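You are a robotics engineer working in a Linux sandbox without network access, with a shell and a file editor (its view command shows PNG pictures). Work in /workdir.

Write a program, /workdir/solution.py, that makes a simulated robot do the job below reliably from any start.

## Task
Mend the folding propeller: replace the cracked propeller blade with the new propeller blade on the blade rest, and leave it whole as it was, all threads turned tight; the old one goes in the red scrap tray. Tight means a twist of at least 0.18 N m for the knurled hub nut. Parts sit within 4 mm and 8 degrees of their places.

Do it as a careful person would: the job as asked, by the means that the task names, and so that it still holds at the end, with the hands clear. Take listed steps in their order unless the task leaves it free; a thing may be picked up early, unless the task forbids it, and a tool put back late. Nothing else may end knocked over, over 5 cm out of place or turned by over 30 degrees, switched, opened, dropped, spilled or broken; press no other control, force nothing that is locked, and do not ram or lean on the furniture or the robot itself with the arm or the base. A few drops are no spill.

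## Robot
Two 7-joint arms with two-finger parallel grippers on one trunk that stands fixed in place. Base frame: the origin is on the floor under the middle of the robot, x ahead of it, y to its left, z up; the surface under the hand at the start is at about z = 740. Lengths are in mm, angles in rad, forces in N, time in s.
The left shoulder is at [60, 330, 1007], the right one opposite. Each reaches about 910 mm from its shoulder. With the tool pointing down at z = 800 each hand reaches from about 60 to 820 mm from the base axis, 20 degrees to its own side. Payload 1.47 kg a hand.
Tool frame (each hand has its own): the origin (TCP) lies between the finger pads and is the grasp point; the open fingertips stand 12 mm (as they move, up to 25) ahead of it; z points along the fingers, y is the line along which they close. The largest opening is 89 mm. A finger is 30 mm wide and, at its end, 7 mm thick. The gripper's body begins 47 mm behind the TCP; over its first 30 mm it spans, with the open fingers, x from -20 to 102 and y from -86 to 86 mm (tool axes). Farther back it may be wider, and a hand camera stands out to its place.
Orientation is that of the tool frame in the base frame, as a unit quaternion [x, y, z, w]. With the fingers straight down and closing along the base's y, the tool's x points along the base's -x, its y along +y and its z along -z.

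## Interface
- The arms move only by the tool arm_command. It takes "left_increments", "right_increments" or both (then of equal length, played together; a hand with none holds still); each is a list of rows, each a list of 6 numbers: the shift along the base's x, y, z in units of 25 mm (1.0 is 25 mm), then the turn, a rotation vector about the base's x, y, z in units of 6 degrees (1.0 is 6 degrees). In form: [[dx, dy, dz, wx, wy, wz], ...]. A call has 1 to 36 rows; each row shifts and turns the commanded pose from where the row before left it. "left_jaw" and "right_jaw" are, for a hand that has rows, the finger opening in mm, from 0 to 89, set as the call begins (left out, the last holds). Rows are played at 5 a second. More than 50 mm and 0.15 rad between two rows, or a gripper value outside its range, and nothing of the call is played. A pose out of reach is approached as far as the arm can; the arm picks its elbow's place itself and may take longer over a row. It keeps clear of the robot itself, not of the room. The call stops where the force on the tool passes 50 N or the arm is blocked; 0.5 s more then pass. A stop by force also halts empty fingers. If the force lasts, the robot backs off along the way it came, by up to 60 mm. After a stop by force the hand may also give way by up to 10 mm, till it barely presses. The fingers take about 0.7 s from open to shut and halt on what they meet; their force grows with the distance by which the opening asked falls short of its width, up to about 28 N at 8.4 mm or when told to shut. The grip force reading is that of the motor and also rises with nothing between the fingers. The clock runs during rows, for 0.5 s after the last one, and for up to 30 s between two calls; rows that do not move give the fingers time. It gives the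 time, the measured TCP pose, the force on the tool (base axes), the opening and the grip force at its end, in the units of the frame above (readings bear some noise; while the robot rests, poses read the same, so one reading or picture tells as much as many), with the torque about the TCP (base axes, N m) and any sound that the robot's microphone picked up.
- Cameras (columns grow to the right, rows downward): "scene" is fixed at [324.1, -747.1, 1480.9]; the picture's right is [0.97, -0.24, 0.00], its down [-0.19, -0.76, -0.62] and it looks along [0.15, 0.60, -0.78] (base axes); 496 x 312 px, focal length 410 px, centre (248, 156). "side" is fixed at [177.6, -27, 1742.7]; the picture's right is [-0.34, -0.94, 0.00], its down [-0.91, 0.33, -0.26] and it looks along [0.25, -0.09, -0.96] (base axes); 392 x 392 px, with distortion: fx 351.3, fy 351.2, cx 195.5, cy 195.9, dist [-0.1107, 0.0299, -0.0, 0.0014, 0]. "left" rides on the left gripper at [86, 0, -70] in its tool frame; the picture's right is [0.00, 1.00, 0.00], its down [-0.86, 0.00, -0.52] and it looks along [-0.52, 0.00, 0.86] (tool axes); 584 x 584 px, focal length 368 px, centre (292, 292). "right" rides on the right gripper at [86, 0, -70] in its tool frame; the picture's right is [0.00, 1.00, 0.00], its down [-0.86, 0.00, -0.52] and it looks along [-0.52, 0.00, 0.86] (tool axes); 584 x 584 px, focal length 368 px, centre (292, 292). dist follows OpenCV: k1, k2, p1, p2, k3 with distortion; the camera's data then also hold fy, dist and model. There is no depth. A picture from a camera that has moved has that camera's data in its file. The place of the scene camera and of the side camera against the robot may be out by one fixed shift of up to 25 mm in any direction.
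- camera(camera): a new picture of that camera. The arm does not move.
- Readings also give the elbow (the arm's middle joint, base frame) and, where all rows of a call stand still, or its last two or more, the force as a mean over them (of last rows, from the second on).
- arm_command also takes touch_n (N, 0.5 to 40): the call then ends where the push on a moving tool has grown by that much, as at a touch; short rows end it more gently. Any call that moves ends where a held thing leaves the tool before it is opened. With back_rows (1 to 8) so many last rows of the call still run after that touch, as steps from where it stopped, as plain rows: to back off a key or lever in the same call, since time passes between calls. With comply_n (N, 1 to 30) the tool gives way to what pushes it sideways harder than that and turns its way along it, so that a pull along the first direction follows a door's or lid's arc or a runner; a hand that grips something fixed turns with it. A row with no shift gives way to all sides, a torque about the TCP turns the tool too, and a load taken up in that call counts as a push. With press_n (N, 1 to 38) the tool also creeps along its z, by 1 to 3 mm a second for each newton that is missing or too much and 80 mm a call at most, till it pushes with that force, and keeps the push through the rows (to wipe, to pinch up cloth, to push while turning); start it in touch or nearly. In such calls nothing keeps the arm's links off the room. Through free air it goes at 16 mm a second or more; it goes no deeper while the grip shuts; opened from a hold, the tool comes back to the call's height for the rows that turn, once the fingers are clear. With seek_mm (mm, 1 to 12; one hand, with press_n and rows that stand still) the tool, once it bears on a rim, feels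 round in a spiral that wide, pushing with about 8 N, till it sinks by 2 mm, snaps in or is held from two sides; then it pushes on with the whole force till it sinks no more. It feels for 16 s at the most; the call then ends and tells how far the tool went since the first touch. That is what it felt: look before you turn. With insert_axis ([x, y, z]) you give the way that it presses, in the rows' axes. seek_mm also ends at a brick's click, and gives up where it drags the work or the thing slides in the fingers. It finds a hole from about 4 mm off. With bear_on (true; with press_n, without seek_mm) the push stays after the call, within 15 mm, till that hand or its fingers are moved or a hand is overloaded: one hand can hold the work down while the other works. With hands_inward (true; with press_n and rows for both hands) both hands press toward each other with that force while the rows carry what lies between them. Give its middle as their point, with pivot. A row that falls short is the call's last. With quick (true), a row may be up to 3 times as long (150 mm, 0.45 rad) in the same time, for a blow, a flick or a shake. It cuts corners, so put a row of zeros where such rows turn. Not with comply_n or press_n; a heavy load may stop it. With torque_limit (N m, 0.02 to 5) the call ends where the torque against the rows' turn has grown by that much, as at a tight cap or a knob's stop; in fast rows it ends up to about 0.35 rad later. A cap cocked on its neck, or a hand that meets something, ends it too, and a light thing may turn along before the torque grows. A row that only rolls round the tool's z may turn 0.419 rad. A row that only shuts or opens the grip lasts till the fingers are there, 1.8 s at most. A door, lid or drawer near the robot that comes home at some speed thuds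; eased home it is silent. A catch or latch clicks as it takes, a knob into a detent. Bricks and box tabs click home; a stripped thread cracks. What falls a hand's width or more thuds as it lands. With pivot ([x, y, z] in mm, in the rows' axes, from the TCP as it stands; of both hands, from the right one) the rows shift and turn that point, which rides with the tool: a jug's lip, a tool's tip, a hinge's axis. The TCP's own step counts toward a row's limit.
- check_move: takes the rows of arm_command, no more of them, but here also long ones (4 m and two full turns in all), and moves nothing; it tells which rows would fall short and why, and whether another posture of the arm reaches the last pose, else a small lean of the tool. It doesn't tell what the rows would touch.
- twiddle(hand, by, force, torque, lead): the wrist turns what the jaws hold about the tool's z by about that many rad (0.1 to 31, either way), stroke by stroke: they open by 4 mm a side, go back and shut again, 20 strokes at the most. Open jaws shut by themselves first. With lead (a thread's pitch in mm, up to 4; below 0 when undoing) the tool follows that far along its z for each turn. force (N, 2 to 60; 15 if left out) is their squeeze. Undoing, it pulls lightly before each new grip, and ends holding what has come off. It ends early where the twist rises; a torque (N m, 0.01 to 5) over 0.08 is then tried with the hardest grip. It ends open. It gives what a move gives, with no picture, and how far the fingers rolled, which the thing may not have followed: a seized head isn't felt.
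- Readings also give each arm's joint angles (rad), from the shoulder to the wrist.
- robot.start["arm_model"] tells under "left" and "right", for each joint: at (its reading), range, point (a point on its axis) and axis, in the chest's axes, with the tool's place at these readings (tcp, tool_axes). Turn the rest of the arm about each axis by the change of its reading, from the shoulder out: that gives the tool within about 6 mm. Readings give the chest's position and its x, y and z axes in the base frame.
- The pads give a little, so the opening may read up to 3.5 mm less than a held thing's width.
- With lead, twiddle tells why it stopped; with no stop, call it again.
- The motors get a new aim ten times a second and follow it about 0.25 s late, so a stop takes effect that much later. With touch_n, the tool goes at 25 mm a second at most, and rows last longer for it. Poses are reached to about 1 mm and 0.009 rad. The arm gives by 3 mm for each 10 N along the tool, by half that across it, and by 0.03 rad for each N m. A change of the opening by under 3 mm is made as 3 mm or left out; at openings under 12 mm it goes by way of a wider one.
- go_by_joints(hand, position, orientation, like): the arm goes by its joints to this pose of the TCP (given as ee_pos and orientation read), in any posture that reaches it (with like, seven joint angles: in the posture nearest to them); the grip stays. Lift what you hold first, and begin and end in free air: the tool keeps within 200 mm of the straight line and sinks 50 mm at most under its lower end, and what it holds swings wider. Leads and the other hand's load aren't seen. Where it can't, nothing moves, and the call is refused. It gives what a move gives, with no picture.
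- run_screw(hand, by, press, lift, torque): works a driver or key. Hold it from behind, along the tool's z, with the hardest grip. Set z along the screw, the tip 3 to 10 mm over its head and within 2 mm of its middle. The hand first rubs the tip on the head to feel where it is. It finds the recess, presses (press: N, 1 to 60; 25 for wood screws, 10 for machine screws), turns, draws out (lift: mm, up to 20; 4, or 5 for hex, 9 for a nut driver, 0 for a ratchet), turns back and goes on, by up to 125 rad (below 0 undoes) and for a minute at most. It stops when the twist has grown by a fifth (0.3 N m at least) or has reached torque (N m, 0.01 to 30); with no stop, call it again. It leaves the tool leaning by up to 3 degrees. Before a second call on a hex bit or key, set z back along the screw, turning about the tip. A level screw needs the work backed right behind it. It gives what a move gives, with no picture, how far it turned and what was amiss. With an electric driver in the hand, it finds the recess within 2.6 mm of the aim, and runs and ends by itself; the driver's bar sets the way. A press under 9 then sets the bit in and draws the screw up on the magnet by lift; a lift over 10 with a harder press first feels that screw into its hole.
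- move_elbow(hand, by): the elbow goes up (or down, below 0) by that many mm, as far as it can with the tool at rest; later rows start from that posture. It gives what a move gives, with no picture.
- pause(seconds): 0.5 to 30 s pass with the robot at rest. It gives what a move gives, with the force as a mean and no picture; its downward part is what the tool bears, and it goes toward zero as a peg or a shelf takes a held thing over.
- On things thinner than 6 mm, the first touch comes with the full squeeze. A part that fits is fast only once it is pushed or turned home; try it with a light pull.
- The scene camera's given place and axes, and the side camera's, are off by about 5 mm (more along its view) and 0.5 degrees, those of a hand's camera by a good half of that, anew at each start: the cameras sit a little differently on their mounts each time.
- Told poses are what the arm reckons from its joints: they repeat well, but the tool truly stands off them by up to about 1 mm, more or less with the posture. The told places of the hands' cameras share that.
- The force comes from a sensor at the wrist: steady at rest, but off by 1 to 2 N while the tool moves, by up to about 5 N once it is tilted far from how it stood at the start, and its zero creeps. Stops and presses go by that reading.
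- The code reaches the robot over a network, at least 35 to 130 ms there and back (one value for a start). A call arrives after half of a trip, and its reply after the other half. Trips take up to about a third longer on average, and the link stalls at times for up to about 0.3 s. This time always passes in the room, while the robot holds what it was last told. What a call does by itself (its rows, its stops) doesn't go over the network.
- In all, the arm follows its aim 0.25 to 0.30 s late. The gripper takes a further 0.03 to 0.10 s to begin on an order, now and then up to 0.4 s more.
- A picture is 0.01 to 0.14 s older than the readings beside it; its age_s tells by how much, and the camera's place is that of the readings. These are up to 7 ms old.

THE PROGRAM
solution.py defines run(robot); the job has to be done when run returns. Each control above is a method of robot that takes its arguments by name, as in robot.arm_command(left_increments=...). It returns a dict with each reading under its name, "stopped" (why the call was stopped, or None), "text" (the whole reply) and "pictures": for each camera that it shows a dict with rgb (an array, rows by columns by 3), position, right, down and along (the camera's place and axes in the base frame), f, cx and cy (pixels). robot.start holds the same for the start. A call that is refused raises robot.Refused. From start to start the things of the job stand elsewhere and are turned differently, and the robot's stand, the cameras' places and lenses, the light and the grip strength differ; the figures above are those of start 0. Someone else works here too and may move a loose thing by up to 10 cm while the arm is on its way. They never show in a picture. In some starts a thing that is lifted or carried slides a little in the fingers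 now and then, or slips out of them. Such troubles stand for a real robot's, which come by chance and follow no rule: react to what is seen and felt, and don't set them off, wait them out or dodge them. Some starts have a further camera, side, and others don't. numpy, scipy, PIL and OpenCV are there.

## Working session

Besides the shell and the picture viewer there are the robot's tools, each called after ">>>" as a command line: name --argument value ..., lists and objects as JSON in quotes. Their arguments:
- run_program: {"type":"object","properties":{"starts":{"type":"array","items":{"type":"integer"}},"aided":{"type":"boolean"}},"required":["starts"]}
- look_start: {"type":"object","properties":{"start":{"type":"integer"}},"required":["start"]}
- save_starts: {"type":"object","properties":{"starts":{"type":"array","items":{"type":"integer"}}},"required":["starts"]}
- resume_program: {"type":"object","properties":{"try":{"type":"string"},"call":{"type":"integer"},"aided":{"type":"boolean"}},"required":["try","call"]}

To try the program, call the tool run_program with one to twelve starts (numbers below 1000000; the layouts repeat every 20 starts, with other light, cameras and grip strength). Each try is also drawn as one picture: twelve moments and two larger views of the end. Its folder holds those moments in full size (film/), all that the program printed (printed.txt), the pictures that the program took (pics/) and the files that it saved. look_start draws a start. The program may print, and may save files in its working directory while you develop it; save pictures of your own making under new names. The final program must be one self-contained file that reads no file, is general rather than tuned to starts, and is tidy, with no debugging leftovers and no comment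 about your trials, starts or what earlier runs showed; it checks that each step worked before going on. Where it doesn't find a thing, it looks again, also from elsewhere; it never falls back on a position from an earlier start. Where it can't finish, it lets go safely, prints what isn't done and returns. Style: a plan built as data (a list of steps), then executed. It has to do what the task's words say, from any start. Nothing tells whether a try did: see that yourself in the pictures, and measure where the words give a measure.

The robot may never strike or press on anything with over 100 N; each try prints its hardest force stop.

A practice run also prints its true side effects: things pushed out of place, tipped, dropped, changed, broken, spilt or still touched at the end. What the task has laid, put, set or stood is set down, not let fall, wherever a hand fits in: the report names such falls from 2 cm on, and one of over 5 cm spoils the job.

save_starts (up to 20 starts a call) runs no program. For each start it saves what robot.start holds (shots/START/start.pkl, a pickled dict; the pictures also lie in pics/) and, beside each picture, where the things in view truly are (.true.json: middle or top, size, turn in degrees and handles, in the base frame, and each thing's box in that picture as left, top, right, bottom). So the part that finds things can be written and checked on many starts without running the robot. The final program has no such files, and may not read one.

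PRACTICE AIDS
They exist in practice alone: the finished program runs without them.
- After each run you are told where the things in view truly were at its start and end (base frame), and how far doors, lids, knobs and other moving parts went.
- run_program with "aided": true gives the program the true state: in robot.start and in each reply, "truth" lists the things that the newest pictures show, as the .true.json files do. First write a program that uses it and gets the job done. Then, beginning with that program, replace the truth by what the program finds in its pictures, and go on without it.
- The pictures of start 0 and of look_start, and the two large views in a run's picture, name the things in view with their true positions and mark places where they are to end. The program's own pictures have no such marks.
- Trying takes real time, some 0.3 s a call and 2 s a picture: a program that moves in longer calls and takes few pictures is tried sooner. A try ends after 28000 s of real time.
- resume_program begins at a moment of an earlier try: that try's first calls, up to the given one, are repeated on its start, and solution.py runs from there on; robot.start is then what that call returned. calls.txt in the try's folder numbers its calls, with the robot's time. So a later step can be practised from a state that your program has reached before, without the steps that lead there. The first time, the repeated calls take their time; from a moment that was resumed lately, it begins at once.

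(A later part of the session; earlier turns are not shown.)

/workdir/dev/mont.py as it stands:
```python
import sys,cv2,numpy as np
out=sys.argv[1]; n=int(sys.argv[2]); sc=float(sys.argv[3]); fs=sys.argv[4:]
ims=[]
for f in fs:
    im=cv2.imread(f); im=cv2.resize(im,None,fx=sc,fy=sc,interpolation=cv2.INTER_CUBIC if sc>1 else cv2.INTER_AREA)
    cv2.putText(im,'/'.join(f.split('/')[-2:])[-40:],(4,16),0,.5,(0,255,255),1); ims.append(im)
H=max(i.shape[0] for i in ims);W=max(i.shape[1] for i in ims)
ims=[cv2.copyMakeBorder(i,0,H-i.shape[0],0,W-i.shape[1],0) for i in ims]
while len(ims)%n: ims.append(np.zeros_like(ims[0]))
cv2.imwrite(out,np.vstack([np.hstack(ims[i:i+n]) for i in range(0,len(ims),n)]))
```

```bash
cd /workdir; ls; ls dev runs; cat dev/base.py; cat dev/a1.py
```

```text
dev
pics
runs
shots
solution.py
start0
tools_list.py
dev:
a1.py
base.py
e1.py
e10.py
e2.py
e3.py
e4.py
e5.py
e6.py
e7.py
e8.py
e9.py
mk.sh
mont.py

runs:
002_start0
003_start0
004_start0
005_start0
006_start0
007_start0
008_start0
009_start0
010_start0
011_start0
012_start21
012_start22
012_start26
012_start29
013_start23
013_start24
013_start25
013_start27
013_start28
013_start30
013_start31
013_start32
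013_start33
013_start34
013_start36
013_start38
import numpy as np, cv2, pickle
from scipy.spatial.transform import Rotation as Rot

LOG = open('log.txt', 'w')
def print(*a):
    LOG.write(' '.join(str(x) for x in a) + '\n'); LOG.flush()

def down(yaw_deg=0.0, pitch_deg=0.0):
    """tool pointing down; yaw about base z; pitch about the (yawed) base y"""
    return Rot.from_euler('z', yaw_deg, degrees=True) * Rot.from_euler('y', pitch_deg, degrees=True) * Rot.from_quat([0, 1, 0, 0])

class Bot:
    def __init__(s, robot):
        s.r = robot; s.last = robot.start; s.n = 0; s.truth = robot.start.get('truth')
    def note(s, r, tag=''):
        s.last = {**s.last, **r}
        if r.get('truth'): s.truth = r['truth']
        return r
    def pos(s, h): return np.array(s.last[h + '_ee_pos'], float)
    def rot(s, h): return Rot.from_quat(s.last[h + '_orientation'])
    def show(s, h, tag=''):
        r = s.last
        e = (s.rot(h) * Rot.from_quat([0, 1, 0, 0]).inv()).as_euler('ZYX', degrees=True)
        print(f"{tag:14s} t={r['t']:.1f} p={r[h+'_ee_pos']} ypr={np.round(e,1)} F={r[h+'_contact_force']} T={r[h+'_torque']} w={r[h+'_width']} g={r[h+'_gripper_force']} stop={(r['stopped'] or '')[:110]}")
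        known = ('t:', 'left_', 'right_', 'chest', 'left joints', 'right joints', 'stops so', 'stopped')
        extra = [l for l in r['text'].split('\n') if l and not l.startswith(known)]
        if extra: print('      ', ' | '.join(extra)[:600])
    def rows(s, h, p, R=None, step=35, rstep=0.12, n=None):
        d = np.asarray(p, float) - s.pos(h)
        w = np.zeros(3) if R is None else (R * s.rot(h).inv()).as_rotvec()
        n = n or max(1, int(np.ceil(max(np.linalg.norm(d) / step, np.linalg.norm(w) / rstep))))
        return [list(d / n / 25) + list(w / n / np.radians(6))] * n
    def cmd(s, h, rows, jaw=None, tag='', **kw):
        if jaw is not None: kw[h + '_jaw'] = jaw
        for i in range(0, len(rows), 36):
            r = s.note(s.r.arm_command(**{h + '_increments': [[float(v) for v in x] for x in rows[i:i + 36]]}, **kw))
            if r['stopped']: break
        s.show(h, tag)
        return r
    def go(s, h, p, R=None, jaw=None, step=35, rstep=0.12, tag='go', settle=1, **kw):
        return s.cmd(h, s.rows(h, p, R, step, rstep) + [[0] * 6] * settle, jaw, tag, **kw)
    def by(s, h, d, step=35, jaw=None, tag='by', settle=0, **kw):
        d = np.asarray(d, float); n = max(1, int(np.ceil(np.linalg.norm(d) / step)))
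        return s.cmd(h, [list(d / n / 25) + [0, 0, 0]] * n + [[0] * 6] * settle, jaw, tag, **kw)
    def jaw(s, h, w, n=4):
        return s.cmd(h, [[0] * 6] * n, w, 'jaw')
    def pic(s, cam, name):
        r = s.note(s.r.camera(camera=cam)); p = dict(r['pictures'][cam])
        p['truth'] = r.get('truth')
        for h in ('left', 'right'):
            p[h + '_pos'] = s.pos(h); p[h + '_quat'] = s.rot(h).as_quat(); p[h + '_width'] = s.last[h + '_width']
        pickle.dump(p, open(f'v_{name}.pkl', 'wb')); cv2.imwrite(f'v_{name}.png', p['rgb'][..., ::-1])
        return p
    def look(s, h, target, dist, yaw, pitch, name):
        R = down(yaw, pitch)
        cam = np.asarray(target, float) - dist * R.apply([-0.52, 0, 0.856])
        s.go(h, cam - R.apply([86, 0, -70]), R, tag='look')
        return s.pic(h, name)
    def thing(s, name, truth=None):
        t = truth or s.truth
        if isinstance(t, dict): t = t.get('things', t)
        return [x for x in t if x['name'] == name and 'centre' in x]

    def tr(s, *names, tag=''):
        for t in s.truth:
            if 'size' in t and 'centre' in t and any(n in t['name'] for n in names):
                print('   TRUE', tag, t['name'], t['centre'], t['size'], t['yaw'], t['tilt'], t['foot_top_z'], {k: v for k, v in t.items() if k not in ('name','centre','size','yaw','tilt','foot_top_z','box')})

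    def tw(s, h, **kw):
        r = s.note(s.r.twiddle(hand=h, **kw)); s.show(h, 'twiddle'); print('      keys', {k: v for k, v in r.items() if not k.startswith(('left_', 'right_', 'chest', 'text', 'truth', 'pictures'))}); return r

    def fine(s, h, p, R, tol=0.3, n=5):
        for i in range(n):
            d = np.asarray(p) - s.pos(h); w = (R * s.rot(h).inv()).as_rotvec()
            if np.linalg.norm(d[:2]) < tol and abs(d[2]) < 1: break
            g = 1.0 if np.linalg.norm(d) > 2 else 0.6
            s.note(s.r.arm_command(**{h + '_increments': s.rows(h, s.pos(h) + g * d, Rot.from_rotvec(g * w) * s.rot(h), 15) + [[0] * 6]}))
        print('   fine', i, np.round(np.asarray(p) - s.pos(h), 2))
def U(a): return np.array([np.cos(np.radians(a)), np.sin(np.radians(a)), 0])
Z = np.array([0, 0, 1.])
class Lost(Exception): pass
class A(Bot):
    h = 'right'
    def az(s, p): return np.degrees(np.arctan2(p[1] + 330, p[0] - 60))
    def unwrap(s, yaw, p): a = s.az(p); return (yaw - a) % 360 - 360 + a
    def yaw(s):
        y = (s.rot('right') * Rot.from_quat([0, 1, 0, 0]).inv()).as_euler('ZYX', degrees=True)[0]
        ref = s.az(s.pos('right')) - 180 - np.degrees(s.last['right_joint angles'][6])
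        return ref + (y - ref + 180) % 360 - 180
    def mv(s, p, yaw, step=35, tag='mv', **kw):
        p = np.asarray(p, float); y0 = s.yaw(); y1 = s.unwrap(yaw, p); p0 = s.pos('right')
        n = max(1, int(np.ceil(max(np.linalg.norm(p - p0) / step, abs(y1 - y0) / 8))))
        R = s.rot('right'); rows = []
        for i in range(n):
            Rn = down(y0 + (y1 - y0) * (i + 1) / n)
            rows.append(list((p - p0) / n / 25) + list((Rn * R.inv()).as_rotvec() / np.radians(6))); R = Rn
        r = s.cmd('right', rows + [[0] * 6], tag=tag, **kw)
        return r
    def snap(s, name):
        s.n += 1; s.pic('right', f'{s.n:03d}_{name}')
        for t in s.truth:
            if 'size' in t and 'centre' in t:
                k = t['name']
                if k == 'propeller blade':
                    st = s.db.get('motor stand'); 
                    if st is not None and np.linalg.norm(np.array(t['centre'][:2]) - np.array(st['centre'][:2]) + 106 * U(st['yaw'])[:2]) < 40 and t['centre'][2] > 790: k = 'good'
                o = s.db.get(k)
                if o is None or np.linalg.norm(np.subtract(o['centre'], t['centre'])) > 1.8 or abs(o['yaw'] - t['yaw']) > 1.5 or abs(o['tilt'] - t['tilt']) > 1.5:
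                    rel = s.rot('right').inv().apply(np.array(t['centre']) - s.pos('right'))
                    print(f'   CHG {s.n} {name}:', k, t['centre'], t['yaw'], t['tilt'], 'inhand', np.round(rel, 0))
                s.db[k] = t
    def c(s, k): return np.array(s.db[k]['centre'], float)
    def up(s, z): s.by('right', [0, 0, z - s.pos('right')[2]], step=15, tag='up')
    def held(s):
        if s.last['right_width'] < 15: raise Lost()
    def pick(s, k, name, off, zt, w, yaw=None, hover=915):
        for i in range(4):
            t = s.db[k]; y = t['yaw'] if yaw is None else yaw
            p = s.c(k) + off * U(t['yaw']); p[2] = zt
            s.mv([p[0], p[1], hover], y, jaw=w); s.snap(name + '_hi')
            t = s.db[k]; q = s.c(k) + off * U(t['yaw']); q[2] = zt
            if np.linalg.norm(q - p) > 3: continue
            s.mv(q + 55 * Z, y, step=20); s.snap(name + '_lo')
            t = s.db[k]; q = s.c(k) + off * U(t['yaw']); q[2] = zt
            if np.linalg.norm(q - p) > 3: s.up(hover); continue
            r = s.mv(q, y, step=5, touch_n=10); s.snap(name + '_at')
            s.jaw('right', 0, 5); s.snap(name + '_grip'); s.held()
            s.by('right', [0, 0, 24], step=3, tag='lift', touch_n=15); s.held()
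            s.up(hover); s.snap(name + '_up'); s.held()
            return
    def park(s, name, p, yaw, zt, w):
        s.mv([p[0], p[1], 915], yaw); s.snap(name + '_carry'); s.held()
        s.mv([p[0], p[1], zt + 12], yaw, step=20); s.held()
        s.by('right', [0, 0, -20], step=2, touch_n=3, tag='setdown'); s.snap(name + '_down')
        s.jaw('right', w); s.by('right', [0, 0, 55], step=15); s.snap(name + '_left'); s.up(915)
    def insert(s, name, k, off, tgt, yaw, z0, zok, zend, tn):
        s.mv([tgt[0], tgt[1], 915], yaw); s.held(); s.snap(name + '_over')
        s.mv([tgt[0], tgt[1], z0], yaw, step=20); s.held(); s.snap(name + '_near')
        e = s.c(k) + off * U(s.db[k]['yaw']) - s.pos('right'); e[2] = 0
        if np.linalg.norm(e) < 1.5: e *= 0
        for i, d in enumerate([0 * Z] * 2 + [1.2 * U(a) for a in range(0, 360, 60)] + [2.3 * U(a) for a in range(0, 360, 36)]):
            s.mv(np.array([tgt[0], tgt[1], z0]) + d - e, yaw, step=4)
            s.by('right', [0, 0, zend - z0], step=1.5, touch_n=tn, tag='poke'); s.held()
            if s.pos('right')[2] < zok: print('IN', name, i, d); s.snap(name + '_in'); return
        raise Lost()
def run(robot):
    try: job(robot)
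    except Lost:
        print('LOST'); B.jaw('right', 89); B.up(960); B.snap('lost'); B.pic('scene', 'lost_scene')
def job(robot):
    global B
    B = b = A(robot); h = 'right'; b.db = {}
    for t in b.truth:
        if t['name'] == 'motor stand': b.db['motor stand'] = t
    b.go('left', [200, 680, 1150], down(60), tag='leftpark'); print(b.last['left_elbow'], b.last['left_joint angles'])
    b.note(robot.go_by_joints(hand='right', position=[430, -336, 1100], orientation=list(down(-90).as_quat()), like=[0, -0.3, 0, 1.9, 0, 1.4, -1.57])); b.show(h, 'joints'); print(b.last['right_elbow'], b.last['right_joint angles'])
    b.snap('ov0'); b.mv([430, -30, 1100], -90); b.snap('ov1'); b.mv([430, 80, 1100], -270); b.snap('ov2')
    hub = b.c('motor stand') * [1, 1, 0]; y = b.db['motor stand']['yaw']
    for dy, z in [(-180, 930), (-90, 910), (0, 990), (0, 905)]:
        b.mv(hub + z * Z, y + dy); b.snap('cal')
    # parking places
    pts = []
    for k, t in b.db.items():
        L, W = t['size'][:2]
        for a in np.linspace(-L / 2, L / 2, 15):
            for c in np.linspace(-W / 2, W / 2, 7): pts.append((np.array(t['centre']) + a * U(t['yaw']) + c * U(t['yaw'] + 90))[:2])
    pts = np.array(pts); spots = []
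    for i in range(3):
        best = None
        for x in range(290, 640, 10):
            for yy in range(-520, 250, 10):
                q = np.array([x, yy]); d = np.linalg.norm(pts - q, axis=1).min()
                d2 = min([np.linalg.norm(q - o) for o in spots] + [999]); dh = np.linalg.norm(q - hub[:2])
                sc = min(d, 85) * 5 + min(d2, 85) * 5 + min(dh, 140) * 5 - dh
                if best is None or sc > best[0]: best = (sc, q)
        spots.append(best[1])
    print('spots', spots)
    b.pick('spinner cap', 'cap', 0, 846, 64, y); b.park('cap', spots[0], y, 768, 64)
    b.mv(hub + 915 * Z, y, jaw=45); b.snap('nut_hi'); hub = b.c('motor stand') * [1, 1, 0]; y = b.db['motor stand']['yaw']
    b.mv(hub + 915 * Z, y); b.mv(hub + 851 * Z, y, step=15); b.snap('nut_at')
    for i in range(4):
        r = b.tw(h, by=-25, force=20, lead=-1.0, torque=0.6)
        if b.last['right_width'] < 27: break
    b.held(); b.by(h, [0, 0, 20], step=3, touch_n=8); b.up(915); b.snap('nut_up'); b.held()
    b.park('nut', spots[1], y, 767, 45)
    b.pick('blade clamp', 'clamp', 0, 835.5, 64, y); b.park('clamp', spots[2], y, 766, 64)
    b.pick('cracked propeller blade', 'old', -80, 825, 40)
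    tray = b.db['red scrap tray']; ty = tray['yaw']
    b.mv(b.c('red scrap tray') * [1, 1, 0] + 915 * Z, ty); b.snap('tray'); b.held(); tray = b.db['red scrap tray']; ty = tray['yaw']
    side = np.sign((b.c('red scrap tray') - b.c('good')) @ U(ty + 90))
    b.park('old', b.c('red scrap tray') - 92 * U(ty) + side * 15 * U(ty + 90), ty, 772, 34)
    t = b.db['propeller blade']; on = abs(t['centre'][2] - 753) < 1 and t['tilt'] == 3
    b.pick('propeller blade', 'new', -80, 775.5 if on else (775.5 if t['centre'][2] > 752 else 769), 42)
    zo = 0 if on else 2
    hub = b.c('motor stand') * [1, 1, 0]; y = b.db['motor stand']['yaw']
    b.insert('new', 'propeller blade', -80, hub + 26.5 * U(y), y, 853, 835, 820, 6)
    b.jaw(h, 36); b.up(915); b.snap('new_done')
    b.pick('blade clamp', 'clamp2', 0, 766, 64)
    b.insert('clamp2', 'blade clamp', 0, hub, y, 884, 845, 830, 6)
    b.jaw(h, 64); b.up(915); b.snap('clamp_done')
    b.pick('knurled hub nut', 'nut2', 0, 767, 45, y)
    b.insert('nut2', 'knurled hub nut', 0, hub, y, 884, 862, 850, 4)
    for i in range(5):
        r = b.tw(h, by=25, force=15, lead=1.0, torque=0.3)
        if r['stopped']: break
    b.up(915); b.mv(hub + 915 * Z, y); b.snap('nut_done')
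    b.pick('spinner cap', 'cap2', 0, 768, 64, y)
    b.insert('cap2', 'spinner cap', 0, hub, y, 860, 849.7, 840, 3)
    b.by(h, [0, 0, -10], step=1, touch_n=18, tag='press')
    b.jaw(h, 64); b.up(930); b.snap('cap_done'); b.up(1000); b.snap('end')
```

```bash
cd /workdir; cat runs/013_start34/log.txt | cut -c1-260 | head -220
```

```text
leftpark       t=4.2 p=[198.7, 679.3, 1150.0] ypr=[59.7 -0.2 -0.1] F=[0.1, 0.0, -0.3] T=[-0.01, 0.02, 0.0] w=89.0 g=0.0 stop=
[-86.9, 402.0, 1256.0] [0.202, -0.679, -0.88, 1.794, -0.518, 1.787, -2.775]
joints         t=6.2 p=[429.8, -336.1, 1100.0] ypr=[-89.8   0.2   0. ] F=[-0.1, 0.4, -0.1] T=[-0.06, -0.01, 0.0] w=89.0 g=0.1 stop=
[6.1, -342.9, 1299.1] [0.127, -0.363, -0.115, 2.019, -0.04, 1.484, -1.55]
   CHG 1 ov0: propeller blade [455.0, -322.0, 753.0] -70.0 3 inhand [ 13.  25. 347.]
   CHG 1 ov0: good [431.0, 100.0, 804.0] 108.0 0 inhand [435.   2. 297.]
   CHG 1 ov0: blade clamp [464.0, -1.0, 817.0] -72.0 0 inhand [334.  35. 284.]
   CHG 1 ov0: spinner cap [464.0, -1.0, 842.0] -72.0 0 inhand [334.  35. 259.]
   CHG 1 ov0: cracked propeller blade [498.0, -102.0, 804.0] -72.0 0 inhand [233.  69. 297.]
   CHG 1 ov0: blade rest [456.0, -327.0, 751.0] -70.0 0 inhand [  8.  26. 349.]
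mv             t=8.9 p=[429.4, -29.4, 1100.2] ypr=[-90.   -0.2  -0.1] F=[0.2, -0.1, 0.0] T=[0.02, 0.02, 0.0] w=89.0 g=0.0 stop=
   CHG 2 ov1: red scrap tray [440.0, 228.0, 755.0] -90.0 0 inhand [259.  11. 344.]
mv             t=14.3 p=[430.0, 80.7, 1099.8] ypr=[89.6  0.2  0.2] F=[0.2, 0.3, -0.2] T=[-0.05, 0.03, 0.0] w=89.0 g=0.0 stop=
mv             t=16.4 p=[464.0, -1.2, 929.7] ypr=[ 1.082e+02 -3.000e-01 -1.000e-01] F=[0.3, 0.4, -0.2] T=[-0.05, 0.04, 0.0] w=89.0 g=0.0 stop=
   CHG 4 cal: leaflet [874.0, -126.0, 873.0] -96.0 0 inhand [ 247. -350.   56.]
mv             t=19.7 p=[464.4, -1.6, 910.7] ypr=[-1.621e+02  1.000e-01  0.000e+00] F=[-0.1, 0.2, -0.1] T=[-0.04, -0.01, 0.0] w=89.0 g=0.1 stop=
mv             t=22.9 p=[463.8, -0.1, 990.2] ypr=[-71.9   0.    0. ] F=[0.1, 0.6, 0.1] T=[-0.08, 0.02, -0.01] w=89.0 g=0.1 stop=
mv             t=24.4 p=[464.2, -1.0, 905.0] ypr=[-72.   0.   0.] F=[0.0, 0.5, 0.3] T=[-0.07, -0.01, 0.01] w=89.0 g=0.0 stop=
spots [array([600,  40]), array([330, -50]), array([300,  30])]
mv             t=25.8 p=[464.6, -0.5, 914.9] ypr=[-72.   0.   0.] F=[0.1, 0.0, -0.2] T=[0.0, 0.02, 0.0] w=64.0 g=0.0 stop=
mv             t=26.9 p=[463.6, -1.6, 901.5] ypr=[-72.   0.   0.] F=[-0.2, 0.3, 0.0] T=[-0.04, -0.03, 0.0] w=64.0 g=0.0 stop=
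mv             t=30.2 p=[463.5, -0.1, 846.1] ypr=[-72.   0.   0.] F=[0.2, 0.4, 0.3] T=[-0.07, 0.03, 0.01] w=64.0 g=0.0 stop=
jaw            t=32.2 p=[463.7, -0.1, 846.1] ypr=[-72.   0.   0.] F=[0.2, 0.2, 0.1] T=[-0.03, 0.0, 0.0] w=44.2 g=27.9 stop=
       heard: pop
lift           t=34.5 p=[463.7, -0.3, 869.9] ypr=[-72.   -0.    0.2] F=[0.1, 0.5, -0.2] T=[-0.07, 0.02, 0.01] w=44.2 g=27.6 stop=
up             t=35.9 p=[463.1, 0.2, 915.7] ypr=[-72.   -0.    0.2] F=[-0.1, 0.4, -0.3] T=[-0.06, -0.02, 0.0] w=44.2 g=28.0 stop=
   CHG 12 cap_up: knurled hub nut [464.0, -1.0, 831.0] -72.0 0 inhand [-1.  0. 85.]
   CHG 12 cap_up: spinner cap [463.0, -1.0, 911.0] -72.0 0 inhand [-1. -0.  5.]
mv             t=37.8 p=[600.3, 39.6, 914.2] ypr=[-72.2   0.1  -0.2] F=[0.1, -0.1, 0.0] T=[0.02, 0.01, 0.01] w=44.2 g=27.8 stop=
   CHG 13 cap_carry: spinner cap [600.0, 39.0, 910.0] -72.0 0 inhand [-0. -0.  4.]
mv             t=40.0 p=[600.5, 40.2, 780.3] ypr=[-72.2   0.1  -0.2] F=[0.0, 0.1, 0.1] T=[-0.02, -0.01, 0.01] w=44.2 g=27.8 stop=
setdown        t=42.3 p=[601.3, 40.8, 768.2] ypr=[-72.2   0.1  -0.2] F=[-0.1, 0.3, 0.5] T=[-0.05, -0.02, 0.01] w=44.2 g=27.7 stop=stopped in row 8 (right hand): the force on the tool changed by as much as was asked; the commanded pose now l
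   CHG 14 cap_down: spinner cap [601.0, 40.0, 764.0] -72.0 0 inhand [-1. -1.  4.]
jaw            t=44.0 p=[601.3, 40.8, 768.2] ypr=[-72.2   0.1  -0.2] F=[0.0, 0.3, 0.1] T=[-0.04, -0.01, 0.01] w=64.0 g=0.1 stop=
by             t=45.4 p=[600.2, 40.8, 823.0] ypr=[-72.2   0.1  -0.2] F=[0.2, 0.4, 0.1] T=[-0.05, 0.02, 0.01] w=64.0 g=0.0 stop=
up             t=47.4 p=[600.4, 40.4, 915.3] ypr=[-72.2   0.1  -0.1] F=[0.0, 0.4, 0.0] T=[-0.05, 0.0, 0.0] w=64.0 g=0.1 stop=
mv             t=49.2 p=[464.3, -1.4, 914.0] ypr=[-71.8   0.1   0.1] F=[0.1, 0.3, 0.1] T=[-0.05, 0.0, 0.01] w=44.8 g=0.1 stop=
mv             t=50.3 p=[463.6, -0.8, 915.5] ypr=[-71.8   0.1   0.1] F=[0.0, 0.4, 0.2] T=[-0.05, 0.0, 0.01] w=44.8 g=0.0 stop=
mv             t=52.1 p=[464.2, -1.0, 851.1] ypr=[-72.2  -0.2  -0.4] F=[0.0, 0.2, 0.1] T=[-0.02, -0.01, 0.01] w=44.8 g=0.0 stop=
twiddle        t=115.8 p=[464.8, -0.0, 853.4] ypr=[47.6 -0.1 -0.8] F=[-0.2, 0.3, 0.0] T=[-0.04, -0.03, 0.01] w=38.7 g=0.0 stop=
       fingers rolled: -14.661 | strokes: 6
      keys {'stopped': None, 't': 115.8, 'fingers rolled': -14.661, 'strokes': 6}
twiddle        t=188.4 p=[464.4, -1.2, 856.4] ypr=[47.5 -0.7  0.1] F=[0.0, 0.3, 0.1] T=[-0.03, -0.02, 0.01] w=38.7 g=0.1 stop=
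       fingers rolled: -15.708 | strokes: 6
      keys {'stopped': None, 't': 188.4, 'fingers rolled': -15.708, 'strokes': 6}
twiddle        t=231.9 p=[464.4, -0.9, 862.8] ypr=[47.5 -0.5  0.5] F=[-0.1, 0.4, 0.0] T=[-0.04, -0.03, 0.01] w=25.9 g=27.9 stop=it has come off its thread and is still held
       fingers rolled: -9.425 | strokes: 4
      keys {'stopped': 'it has come off its thread and is still held', 't': 231.9, 'fingers rolled': -9.425, 'strokes': 4}
by             t=233.8 p=[464.3, -0.7, 882.7] ypr=[47.5 -0.5  0.5] F=[0.2, 0.2, 0.0] T=[-0.02, 0.01, 0.01] w=25.9 g=28.2 stop=
up             t=235.0 p=[464.8, -1.5, 915.3] ypr=[47.4 -0.5  0.5] F=[0.0, 0.1, -0.1] T=[-0.02, -0.01, 0.01] w=25.9 g=27.8 stop=
   CHG 18 nut_up: knurled hub nut [464.0, -1.0, 895.0] 48.0 1 inhand [ 0.  1. 20.]
mv             t=238.9 p=[328.8, -49.3, 914.6] ypr=[-71.8  -0.1  -0.1] F=[0.3, 0.2, -0.2] T=[-0.02, 0.03, 0.01] w=25.9 g=27.9 stop=
   CHG 19 nut_carry: knurled hub nut [329.0, -49.0, 895.0] -72.0 1 inhand [ 0.  0. 20.]
mv             t=241.2 p=[330.9, -49.9, 778.9] ypr=[-72.2   0.1   0.1] F=[0.1, 0.3, -0.4] T=[-0.03, 0.01, 0.02] w=25.9 g=27.9 stop=
setdown        t=243.4 p=[330.9, -49.6, 767.3] ypr=[-72.2   0.1   0.2] F=[-0.1, 0.1, 0.7] T=[-0.02, -0.02, 0.01] w=25.9 g=28.0 stop=stopped in row 8 (right hand): the force on the tool changed by as much as was asked; the commanded pose now l
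   CHG 20 nut_down: knurled hub nut [331.0, -50.0, 748.0] -72.0 0 inhand [-0. -0. 19.]
jaw            t=245.0 p=[330.9, -49.6, 767.3] ypr=[-72.2   0.1   0.2] F=[-0.1, 0.1, 0.4] T=[-0.01, -0.02, 0.01] w=44.8 g=0.0 stop=
by             t=246.4 p=[330.9, -49.4, 822.0] ypr=[-72.2   0.1   0.2] F=[0.2, -0.1, 0.1] T=[0.02, 0.01, 0.02] w=44.8 g=0.0 stop=
up             t=248.5 p=[330.0, -50.0, 915.4] ypr=[-72.2   0.1   0.2] F=[-0.3, 0.3, -0.1] T=[-0.04, -0.05, 0.01] w=44.8 g=0.1 stop=
mv             t=250.3 p=[465.2, -0.9, 914.9] ypr=[-72.2  -0.2  -0.3] F=[0.2, 0.1, 0.5] T=[-0.01, 0.0, 0.0] w=64.0 g=0.0 stop=
mv             t=251.5 p=[463.3, -0.8, 890.8] ypr=[-71.8   0.1   0.2] F=[0.1, 0.3, 0.3] T=[-0.02, 0.0, 0.01] w=64.0 g=0.0 stop=
mv             t=254.8 p=[464.6, -1.4, 835.6] ypr=[-71.7  -0.1  -0.2] F=[-0.2, 0.4, 0.3] T=[-0.04, -0.05, 0.01] w=64.0 g=0.0 stop=
jaw            t=257.0 p=[464.7, -1.4, 835.8] ypr=[-71.7  -0.2  -0.1] F=[-0.2, 0.4, 0.3] T=[-0.04, -0.05, 0.01] w=44.2 g=28.2 stop=
lift           t=259.3 p=[464.6, -1.0, 859.8] ypr=[-71.7  -0.2  -0.1] F=[-0.2, 0.1, -0.5] T=[0.0, -0.05, 0.01] w=44.2 g=27.6 stop=
up             t=260.7 p=[464.7, -0.9, 914.9] ypr=[-71.8  -0.1  -0.2] F=[-0.3, 0.3, -0.2] T=[-0.03, -0.05, 0.01] w=44.2 g=27.7 stop=
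   CHG 26 clamp_up: good [431.0, 100.0, 800.0] 108.0 3 inhand [107.  -0. 115.]
   CHG 26 clamp_up: blade clamp [464.0, 0.0, 896.0] -72.0 0 inhand [ 1. -0. 19.]
   CHG 26 clamp_up: cracked propeller blade [498.0, -102.0, 800.0] -72.0 3 inhand [-106.    0.  115.]
mv             t=262.5 p=[300.1, 30.2, 914.4] ypr=[-72.3   0.1   0.3] F=[0.1, 0.3, -0.4] T=[-0.03, 0.0, 0.01] w=44.2 g=27.6 stop=
   CHG 27 clamp_carry: blade clamp [300.0, 30.0, 896.0] -72.0 0 inhand [-0. -0. 18.]
mv             t=264.8 p=[299.8, 30.2, 777.8] ypr=[-71.7   0.    0. ] F=[-0.1, 0.1, -0.3] T=[0.0, -0.03, 0.01] w=44.2 g=27.6 stop=
setdown        t=267.2 p=[299.9, 30.4, 764.1] ypr=[-71.8  -0.    0.2] F=[0.2, -0.1, 0.8] T=[-0.06, -0.07, 0.0] w=44.2 g=27.6 stop=stopped in row 9 (right hand): the force on the tool changed by as much as was asked; the commanded pose now l
   CHG 28 clamp_down: blade clamp [300.0, 30.0, 745.0] -72.0 0 inhand [-0. -0. 19.]
jaw            t=268.9 p=[299.9, 30.4, 764.1] ypr=[-71.8  -0.    0.2] F=[-0.1, 0.4, 0.2] T=[-0.04, -0.02, 0.01] w=64.0 g=0.1 stop=
       heard: thud, thud
by             t=270.3 p=[299.8, 29.5, 819.1] ypr=[-71.8  -0.    0.2] F=[-0.3, 0.2, 0.0] T=[-0.03, -0.05, 0.0] w=64.0 g=0.0 stop=
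   CHG 29 clamp_left: blade clamp [297.0, 30.0, 7.0] -79.0 0 inhand [  2.  -5. 812.]
up             t=272.3 p=[299.6, 30.8, 914.9] ypr=[-71.8  -0.    0.2] F=[-0.2, 0.2, -0.2] T=[-0.03, -0.04, 0.01] w=64.0 g=0.0 stop=
mv             t=274.5 p=[473.8, -27.4, 914.4] ypr=[-72.2   0.   -0.6] F=[-0.3, -0.1, 0.1] T=[0.04, -0.06, 0.0] w=40.0 g=0.0 stop=
mv             t=275.8 p=[472.5, -25.2, 880.0] ypr=[-72.   -0.1   0.1] F=[-0.2, 0.3, 0.3] T=[-0.03, -0.03, 0.0] w=40.0 g=0.1 stop=
mv             t=279.0 p=[474.6, -25.9, 825.0] ypr=[-72.   -0.1   0.1] F=[0.0, 0.4, 0.1] T=[-0.05, -0.01, 0.02] w=40.0 g=0.1 stop=
jaw            t=280.9 p=[473.8, -26.4, 824.7] ypr=[-72.   -0.2  -0. ] F=[-2.6, -0.7, 0.6] T=[-0.07, 0.02, 0.01] w=22.1 g=28.1 stop=
   CHG 33 old_grip: cracked propeller blade [497.0, -102.0, 803.0] -72.0 1 inhand [-79.  -1.  22.]
lift           t=283.2 p=[473.6, -26.7, 849.6] ypr=[-72.   -0.1   0.2] F=[-0.1, 0.2, 0.3] T=[-0.02, -0.02, 0.0] w=22.1 g=27.7 stop=
up             t=284.8 p=[473.7, -26.6, 915.2] ypr=[-72.   -0.2   0.1] F=[-0.1, 0.0, -0.2] T=[0.01, -0.02, 0.01] w=22.1 g=28.1 stop=
   CHG 34 old_up: cracked propeller blade [498.0, -102.0, 893.0] -72.0 1 inhand [-79.  -0.  22.]
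mv             t=287.2 p=[440.6, 228.3, 914.5] ypr=[-90.1   0.4  -0.1] F=[-0.5, 0.1, 0.0] T=[0.0, -0.09, 0.01] w=22.1 g=28.1 stop=
   CHG 35 tray: cracked propeller blade [440.0, 149.0, 892.0] -90.0 2 inhand [-79.  -0.  22.]
mv             t=288.6 p=[445.2, 260.8, 914.7] ypr=[-90.2  -0.2   0. ] F=[-0.1, 0.1, 0.1] T=[0.0, -0.04, 0.01] w=22.1 g=28.0 stop=
       right hand out of reach, approached as far as the arm can: row 2 (row 2: the arm is stretched; short by 29.0 mm and 0.0 rad)
   CHG 36 old_carry: cracked propeller blade [444.0, 181.0, 893.0] -90.0 1 inhand [-80.  -1.  22.]
   CHG 36 old_carry: top plate [682.0, 595.0, 764.0] -90.0 0 inhand [335. 236. 150.]
mv             t=289.7 p=[446.2, 267.6, 897.4] ypr=[-89.8   0.3   0.2] F=[-0.5, 0.0, -0.3] T=[0.01, -0.08, 0.01] w=22.1 g=28.0 stop=
       right hand out of reach, approached as far as the arm can: row 2 (row 2: the arm is stretched; short by 17.0 mm and 0.0 rad)
setdown        t=292.3 p=[446.2, 267.5, 877.8] ypr=[-89.8   0.4   0.2] F=[-0.3, 0.3, 0.1] T=[-0.03, -0.06, 0.01] w=22.1 g=27.7 stop=
   CHG 37 old_down: cracked propeller blade [446.0, 188.0, 855.0] -90.0 2 inhand [-80.  -1.  22.]
jaw            t=294.0 p=[446.2, 267.5, 877.8] ypr=[-89.8   0.4   0.2] F=[-0.3, 0.3, 0.3] T=[-0.04, -0.05, 0.01] w=33.9 g=0.1 stop=
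       heard: thud
by             t=295.4 p=[444.7, 266.8, 906.1] ypr=[-89.8   0.4   0.2] F=[-0.4, 0.6, 0.3] T=[-0.06, -0.07, 0.01] w=33.9 g=0.0 stop=
       right hand out of reach, approached as far as the arm can: row 3 (row 3: the arm is stretched; short by 12.0 mm and 0.0 rad)
   CHG 38 old_left: cracked propeller blade [457.0, 192.0, 761.0] -71.0 8 inhand [-76.  11. 145.]
up             t=296.4 p=[444.6, 265.7, 915.0] ypr=[-89.8   0.6   0.4] F=[-0.2, 0.2, 0.2] T=[-0.02, -0.05, 0.02] w=33.9 g=0.0 stop=
mv             t=300.3 p=[428.6, -246.1, 916.0] ypr=[-70.   -0.1  -0.2] F=[-0.2, 0.5, 0.4] T=[-0.05, -0.03, 0.02] w=41.9 g=0.0 stop=
mv             t=302.2 p=[427.6, -246.6, 829.7] ypr=[-70.    0.1   0.1] F=[0.2, 0.2, 0.3] T=[-0.02, 0.01, 0.02] w=41.9 g=0.1 stop=
mv             t=305.2 p=[427.4, -246.8, 776.0] ypr=[-70.    0.1   0.1] F=[-0.3, 0.4, 0.5] T=[-0.05, -0.05, 0.02] w=41.9 g=0.0 stop=
jaw            t=307.1 p=[427.4, -246.8, 776.2] ypr=[-70.    0.1   0.1] F=[-0.3, 0.1, 1.1] T=[0.0, -0.06, 0.01] w=22.1 g=27.9 stop=
   CHG 42 new_grip: propeller blade [455.0, -322.0, 754.0] -70.0 0 inhand [-80.   0.  22.]
lift           t=309.4 p=[427.3, -246.7, 799.8] ypr=[-70.    0.1   0.2] F=[-0.2, 0.0, -0.2] T=[0.02, -0.05, 0.01] w=22.1 g=27.8 stop=
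up             t=311.6 p=[427.7, -246.8, 915.2] ypr=[-70.    0.1   0.2] F=[-0.3, 0.2, 0.2] T=[-0.01, -0.06, 0.01] w=22.1 g=28.1 stop=
   CHG 43 new_up: propeller blade [455.0, -322.0, 893.0] -70.0 0 inhand [-80.  -0.  22.]
mv             t=313.9 p=[472.3, -25.7, 915.7] ypr=[-72.2   0.   -0.2] F=[-0.4, 0.4, 0.2] T=[-0.04, -0.07, 0.0] w=22.1 g=27.9 stop=
   CHG 44 new_over: propeller blade [497.0, -102.0, 890.0] -72.0 3 inhand [-80.   0.  26.]
mv             t=315.5 p=[472.3, -26.9, 852.2] ypr=[-71.7  -0.3   0.2] F=[-0.5, 0.2, 0.2] T=[0.0, -0.08, 0.01] w=22.1 g=28.3 stop=
   CHG 45 new_near: propeller blade [498.0, -103.0, 826.0] -71.0 3 inhand [-80.   0.  27.]
mv             t=316.6 p=[471.9, -26.3, 853.7] ypr=[-72.2   0.3  -0. ] F=[-0.1, 0.0, 0.2] T=[0.02, -0.02, 0.01] w=22.1 g=27.6 stop=
poke           t=321.4 p=[472.8, -25.8, 826.7] ypr=[-72.2   0.2   0. ] F=[0.8, 0.6, 1.1] T=[0.03, -0.09, 0.02] w=22.1 g=27.8 stop=stopped in row 21 (right hand): the force on the tool changed by as much as was asked; the commanded pose now 
IN new 0 [0. 0. 0.]
   CHG 46 new_in: propeller blade [498.0, -102.0, 800.0] -72.0 3 inhand [-80.   1.  26.]
jaw            t=323.1 p=[472.3, -26.0, 826.8] ypr=[-72.2   0.2   0. ] F=[-0.1, 0.1, 0.2] T=[-0.01, -0.04, 0.01] w=35.8 g=0.0 stop=
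up             t=324.9 p=[472.4, -26.3, 914.5] ypr=[-72.2   0.2   0. ] F=[0.1, 0.0, 0.1] T=[0.01, 0.0, 0.01] w=35.8 g=0.0 stop=
   CHG 47 new_done: propeller blade [496.0, -102.0, 800.0] -73.0 3 inhand [-80.  -1. 114.]
mv             t=326.9 p=[297.0, 30.6, 915.0] ypr=[-78.8  -0.2  -0. ] F=[-0.2, 0.2, 0.3] T=[-0.02, -0.04, 0.01] w=64.0 g=0.0 stop=
mv             t=328.8 p=[296.8, 30.2, 821.1] ypr=[-79.2   0.   -0.5] F=[0.0, 0.5, 0.6] T=[-0.06, -0.01, 0.02] w=64.0 g=0.1 stop=
mv             t=332.1 p=[297.0, 29.8, 766.1] ypr=[-78.9  -0.    0.2] F=[-0.4, 0.4, 0.3] T=[-0.04, -0.08, 0.01] w=64.0 g=0.2 stop=
jaw            t=334.1 p=[296.9, 29.7, 766.1] ypr=[-78.9  -0.    0.2] F=[-0.5, 0.4, 0.3] T=[-0.04, -0.08, 0.01] w=0.0 g=22.7 stop=
LOST
jaw            t=336.2 p=[296.9, 29.7, 766.1] ypr=[-78.9  -0.    0.2] F=[-0.4, 0.4, 0.3] T=[-0.05, -0.08, 0.01] w=89.0 g=0.1 stop=
up             t=339.4 p=[297.0, 29.8, 959.8] ypr=[-78.9  -0.    0.3] F=[-0.2, 0.1, 0.2] T=[0.0, -0.04, 0.0] w=89.0 g=0.1 stop=
```

```bash
cd /workdir; ls runs/013_start34 | head -100; python dev/mont.py /tmp/m.png 3 0.8 runs/013_start34/v_001_ov0.png runs/013_start34/v_002_ov1.png runs/013_start34/v_003_ov2.png runs/013_start34/v_027_clamp_carry.png runs/013_start34/v_028_clamp_down.png runs/013_start34/v_029_clamp_left.png
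```

```text
calls.txt
film
film.png
log.txt
pics
printed.txt
solution.py
v_001_ov0.pkl
v_001_ov0.png
v_002_ov1.pkl
v_002_ov1.png
v_003_ov2.pkl
v_003_ov2.png
v_004_cal.pkl
v_004_cal.png
v_005_cal.pkl
v_005_cal.png
v_006_cal.pkl
v_006_cal.png
v_007_cal.pkl
v_007_cal.png
v_008_cap_hi.pkl
v_008_cap_hi.png
v_009_cap_lo.pkl
v_009_cap_lo.png
v_010_cap_at.pkl
v_010_cap_at.png
v_011_cap_grip.pkl
v_011_cap_grip.png
v_012_cap_up.pkl
v_012_cap_up.png
v_013_cap_carry.pkl
v_013_cap_carry.png
v_014_cap_down.pkl
v_014_cap_down.png
v_015_cap_left.pkl
v_015_cap_left.png
v_016_nut_hi.pkl
v_016_nut_hi.png
v_017_nut_at.pkl
v_017_nut_at.png
v_018_nut_up.pkl
v_018_nut_up.png
v_019_nut_carry.pkl
v_019_nut_carry.png
v_020_nut_down.pkl
v_020_nut_down.png
v_021_nut_left.pkl
v_021_nut_left.png
v_022_clamp_hi.pkl
v_022_clamp_hi.png
v_023_clamp_lo.pkl
v_023_clamp_lo.png
v_024_clamp_at.pkl
v_024_clamp_at.png
v_025_clamp_grip.pkl
v_025_clamp_grip.png
v_026_clamp_up.pkl
v_026_clamp_up.png
v_027_clamp_carry.pkl
v_027_clamp_carry.png
v_028_clamp_down.pkl
v_028_clamp_down.png
v_029_clamp_left.pkl
v_029_clamp_left.png
v_030_old_hi.pkl
v_030_old_hi.png
v_031_old_lo.pkl
v_031_old_lo.png
v_032_old_at.pkl
v_032_old_at.png
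v_033_old_grip.pkl
v_033_old_grip.png
v_034_old_up.pkl
v_034_old_up.png
v_035_tray.pkl
v_035_tray.png
v_036_old_carry.pkl
v_036_old_carry.png
v_037_old_down.pkl
v_037_old_down.png
v_038_old_left.pkl
v_038_old_left.png
v_039_new_hi.pkl
v_039_new_hi.png
v_040_new_lo.pkl
v_040_new_lo.png
v_041_new_at.pkl
v_041_new_at.png
v_042_new_grip.pkl
v_042_new_grip.png
v_043_new_up.pkl
v_043_new_up.png
v_044_new_over.pkl
v_044_new_over.png
v_045_new_near.pkl
v_045_new_near.png
v_046_new_in.pkl
v_046_new_in.png
v_047_new_done.pkl
```

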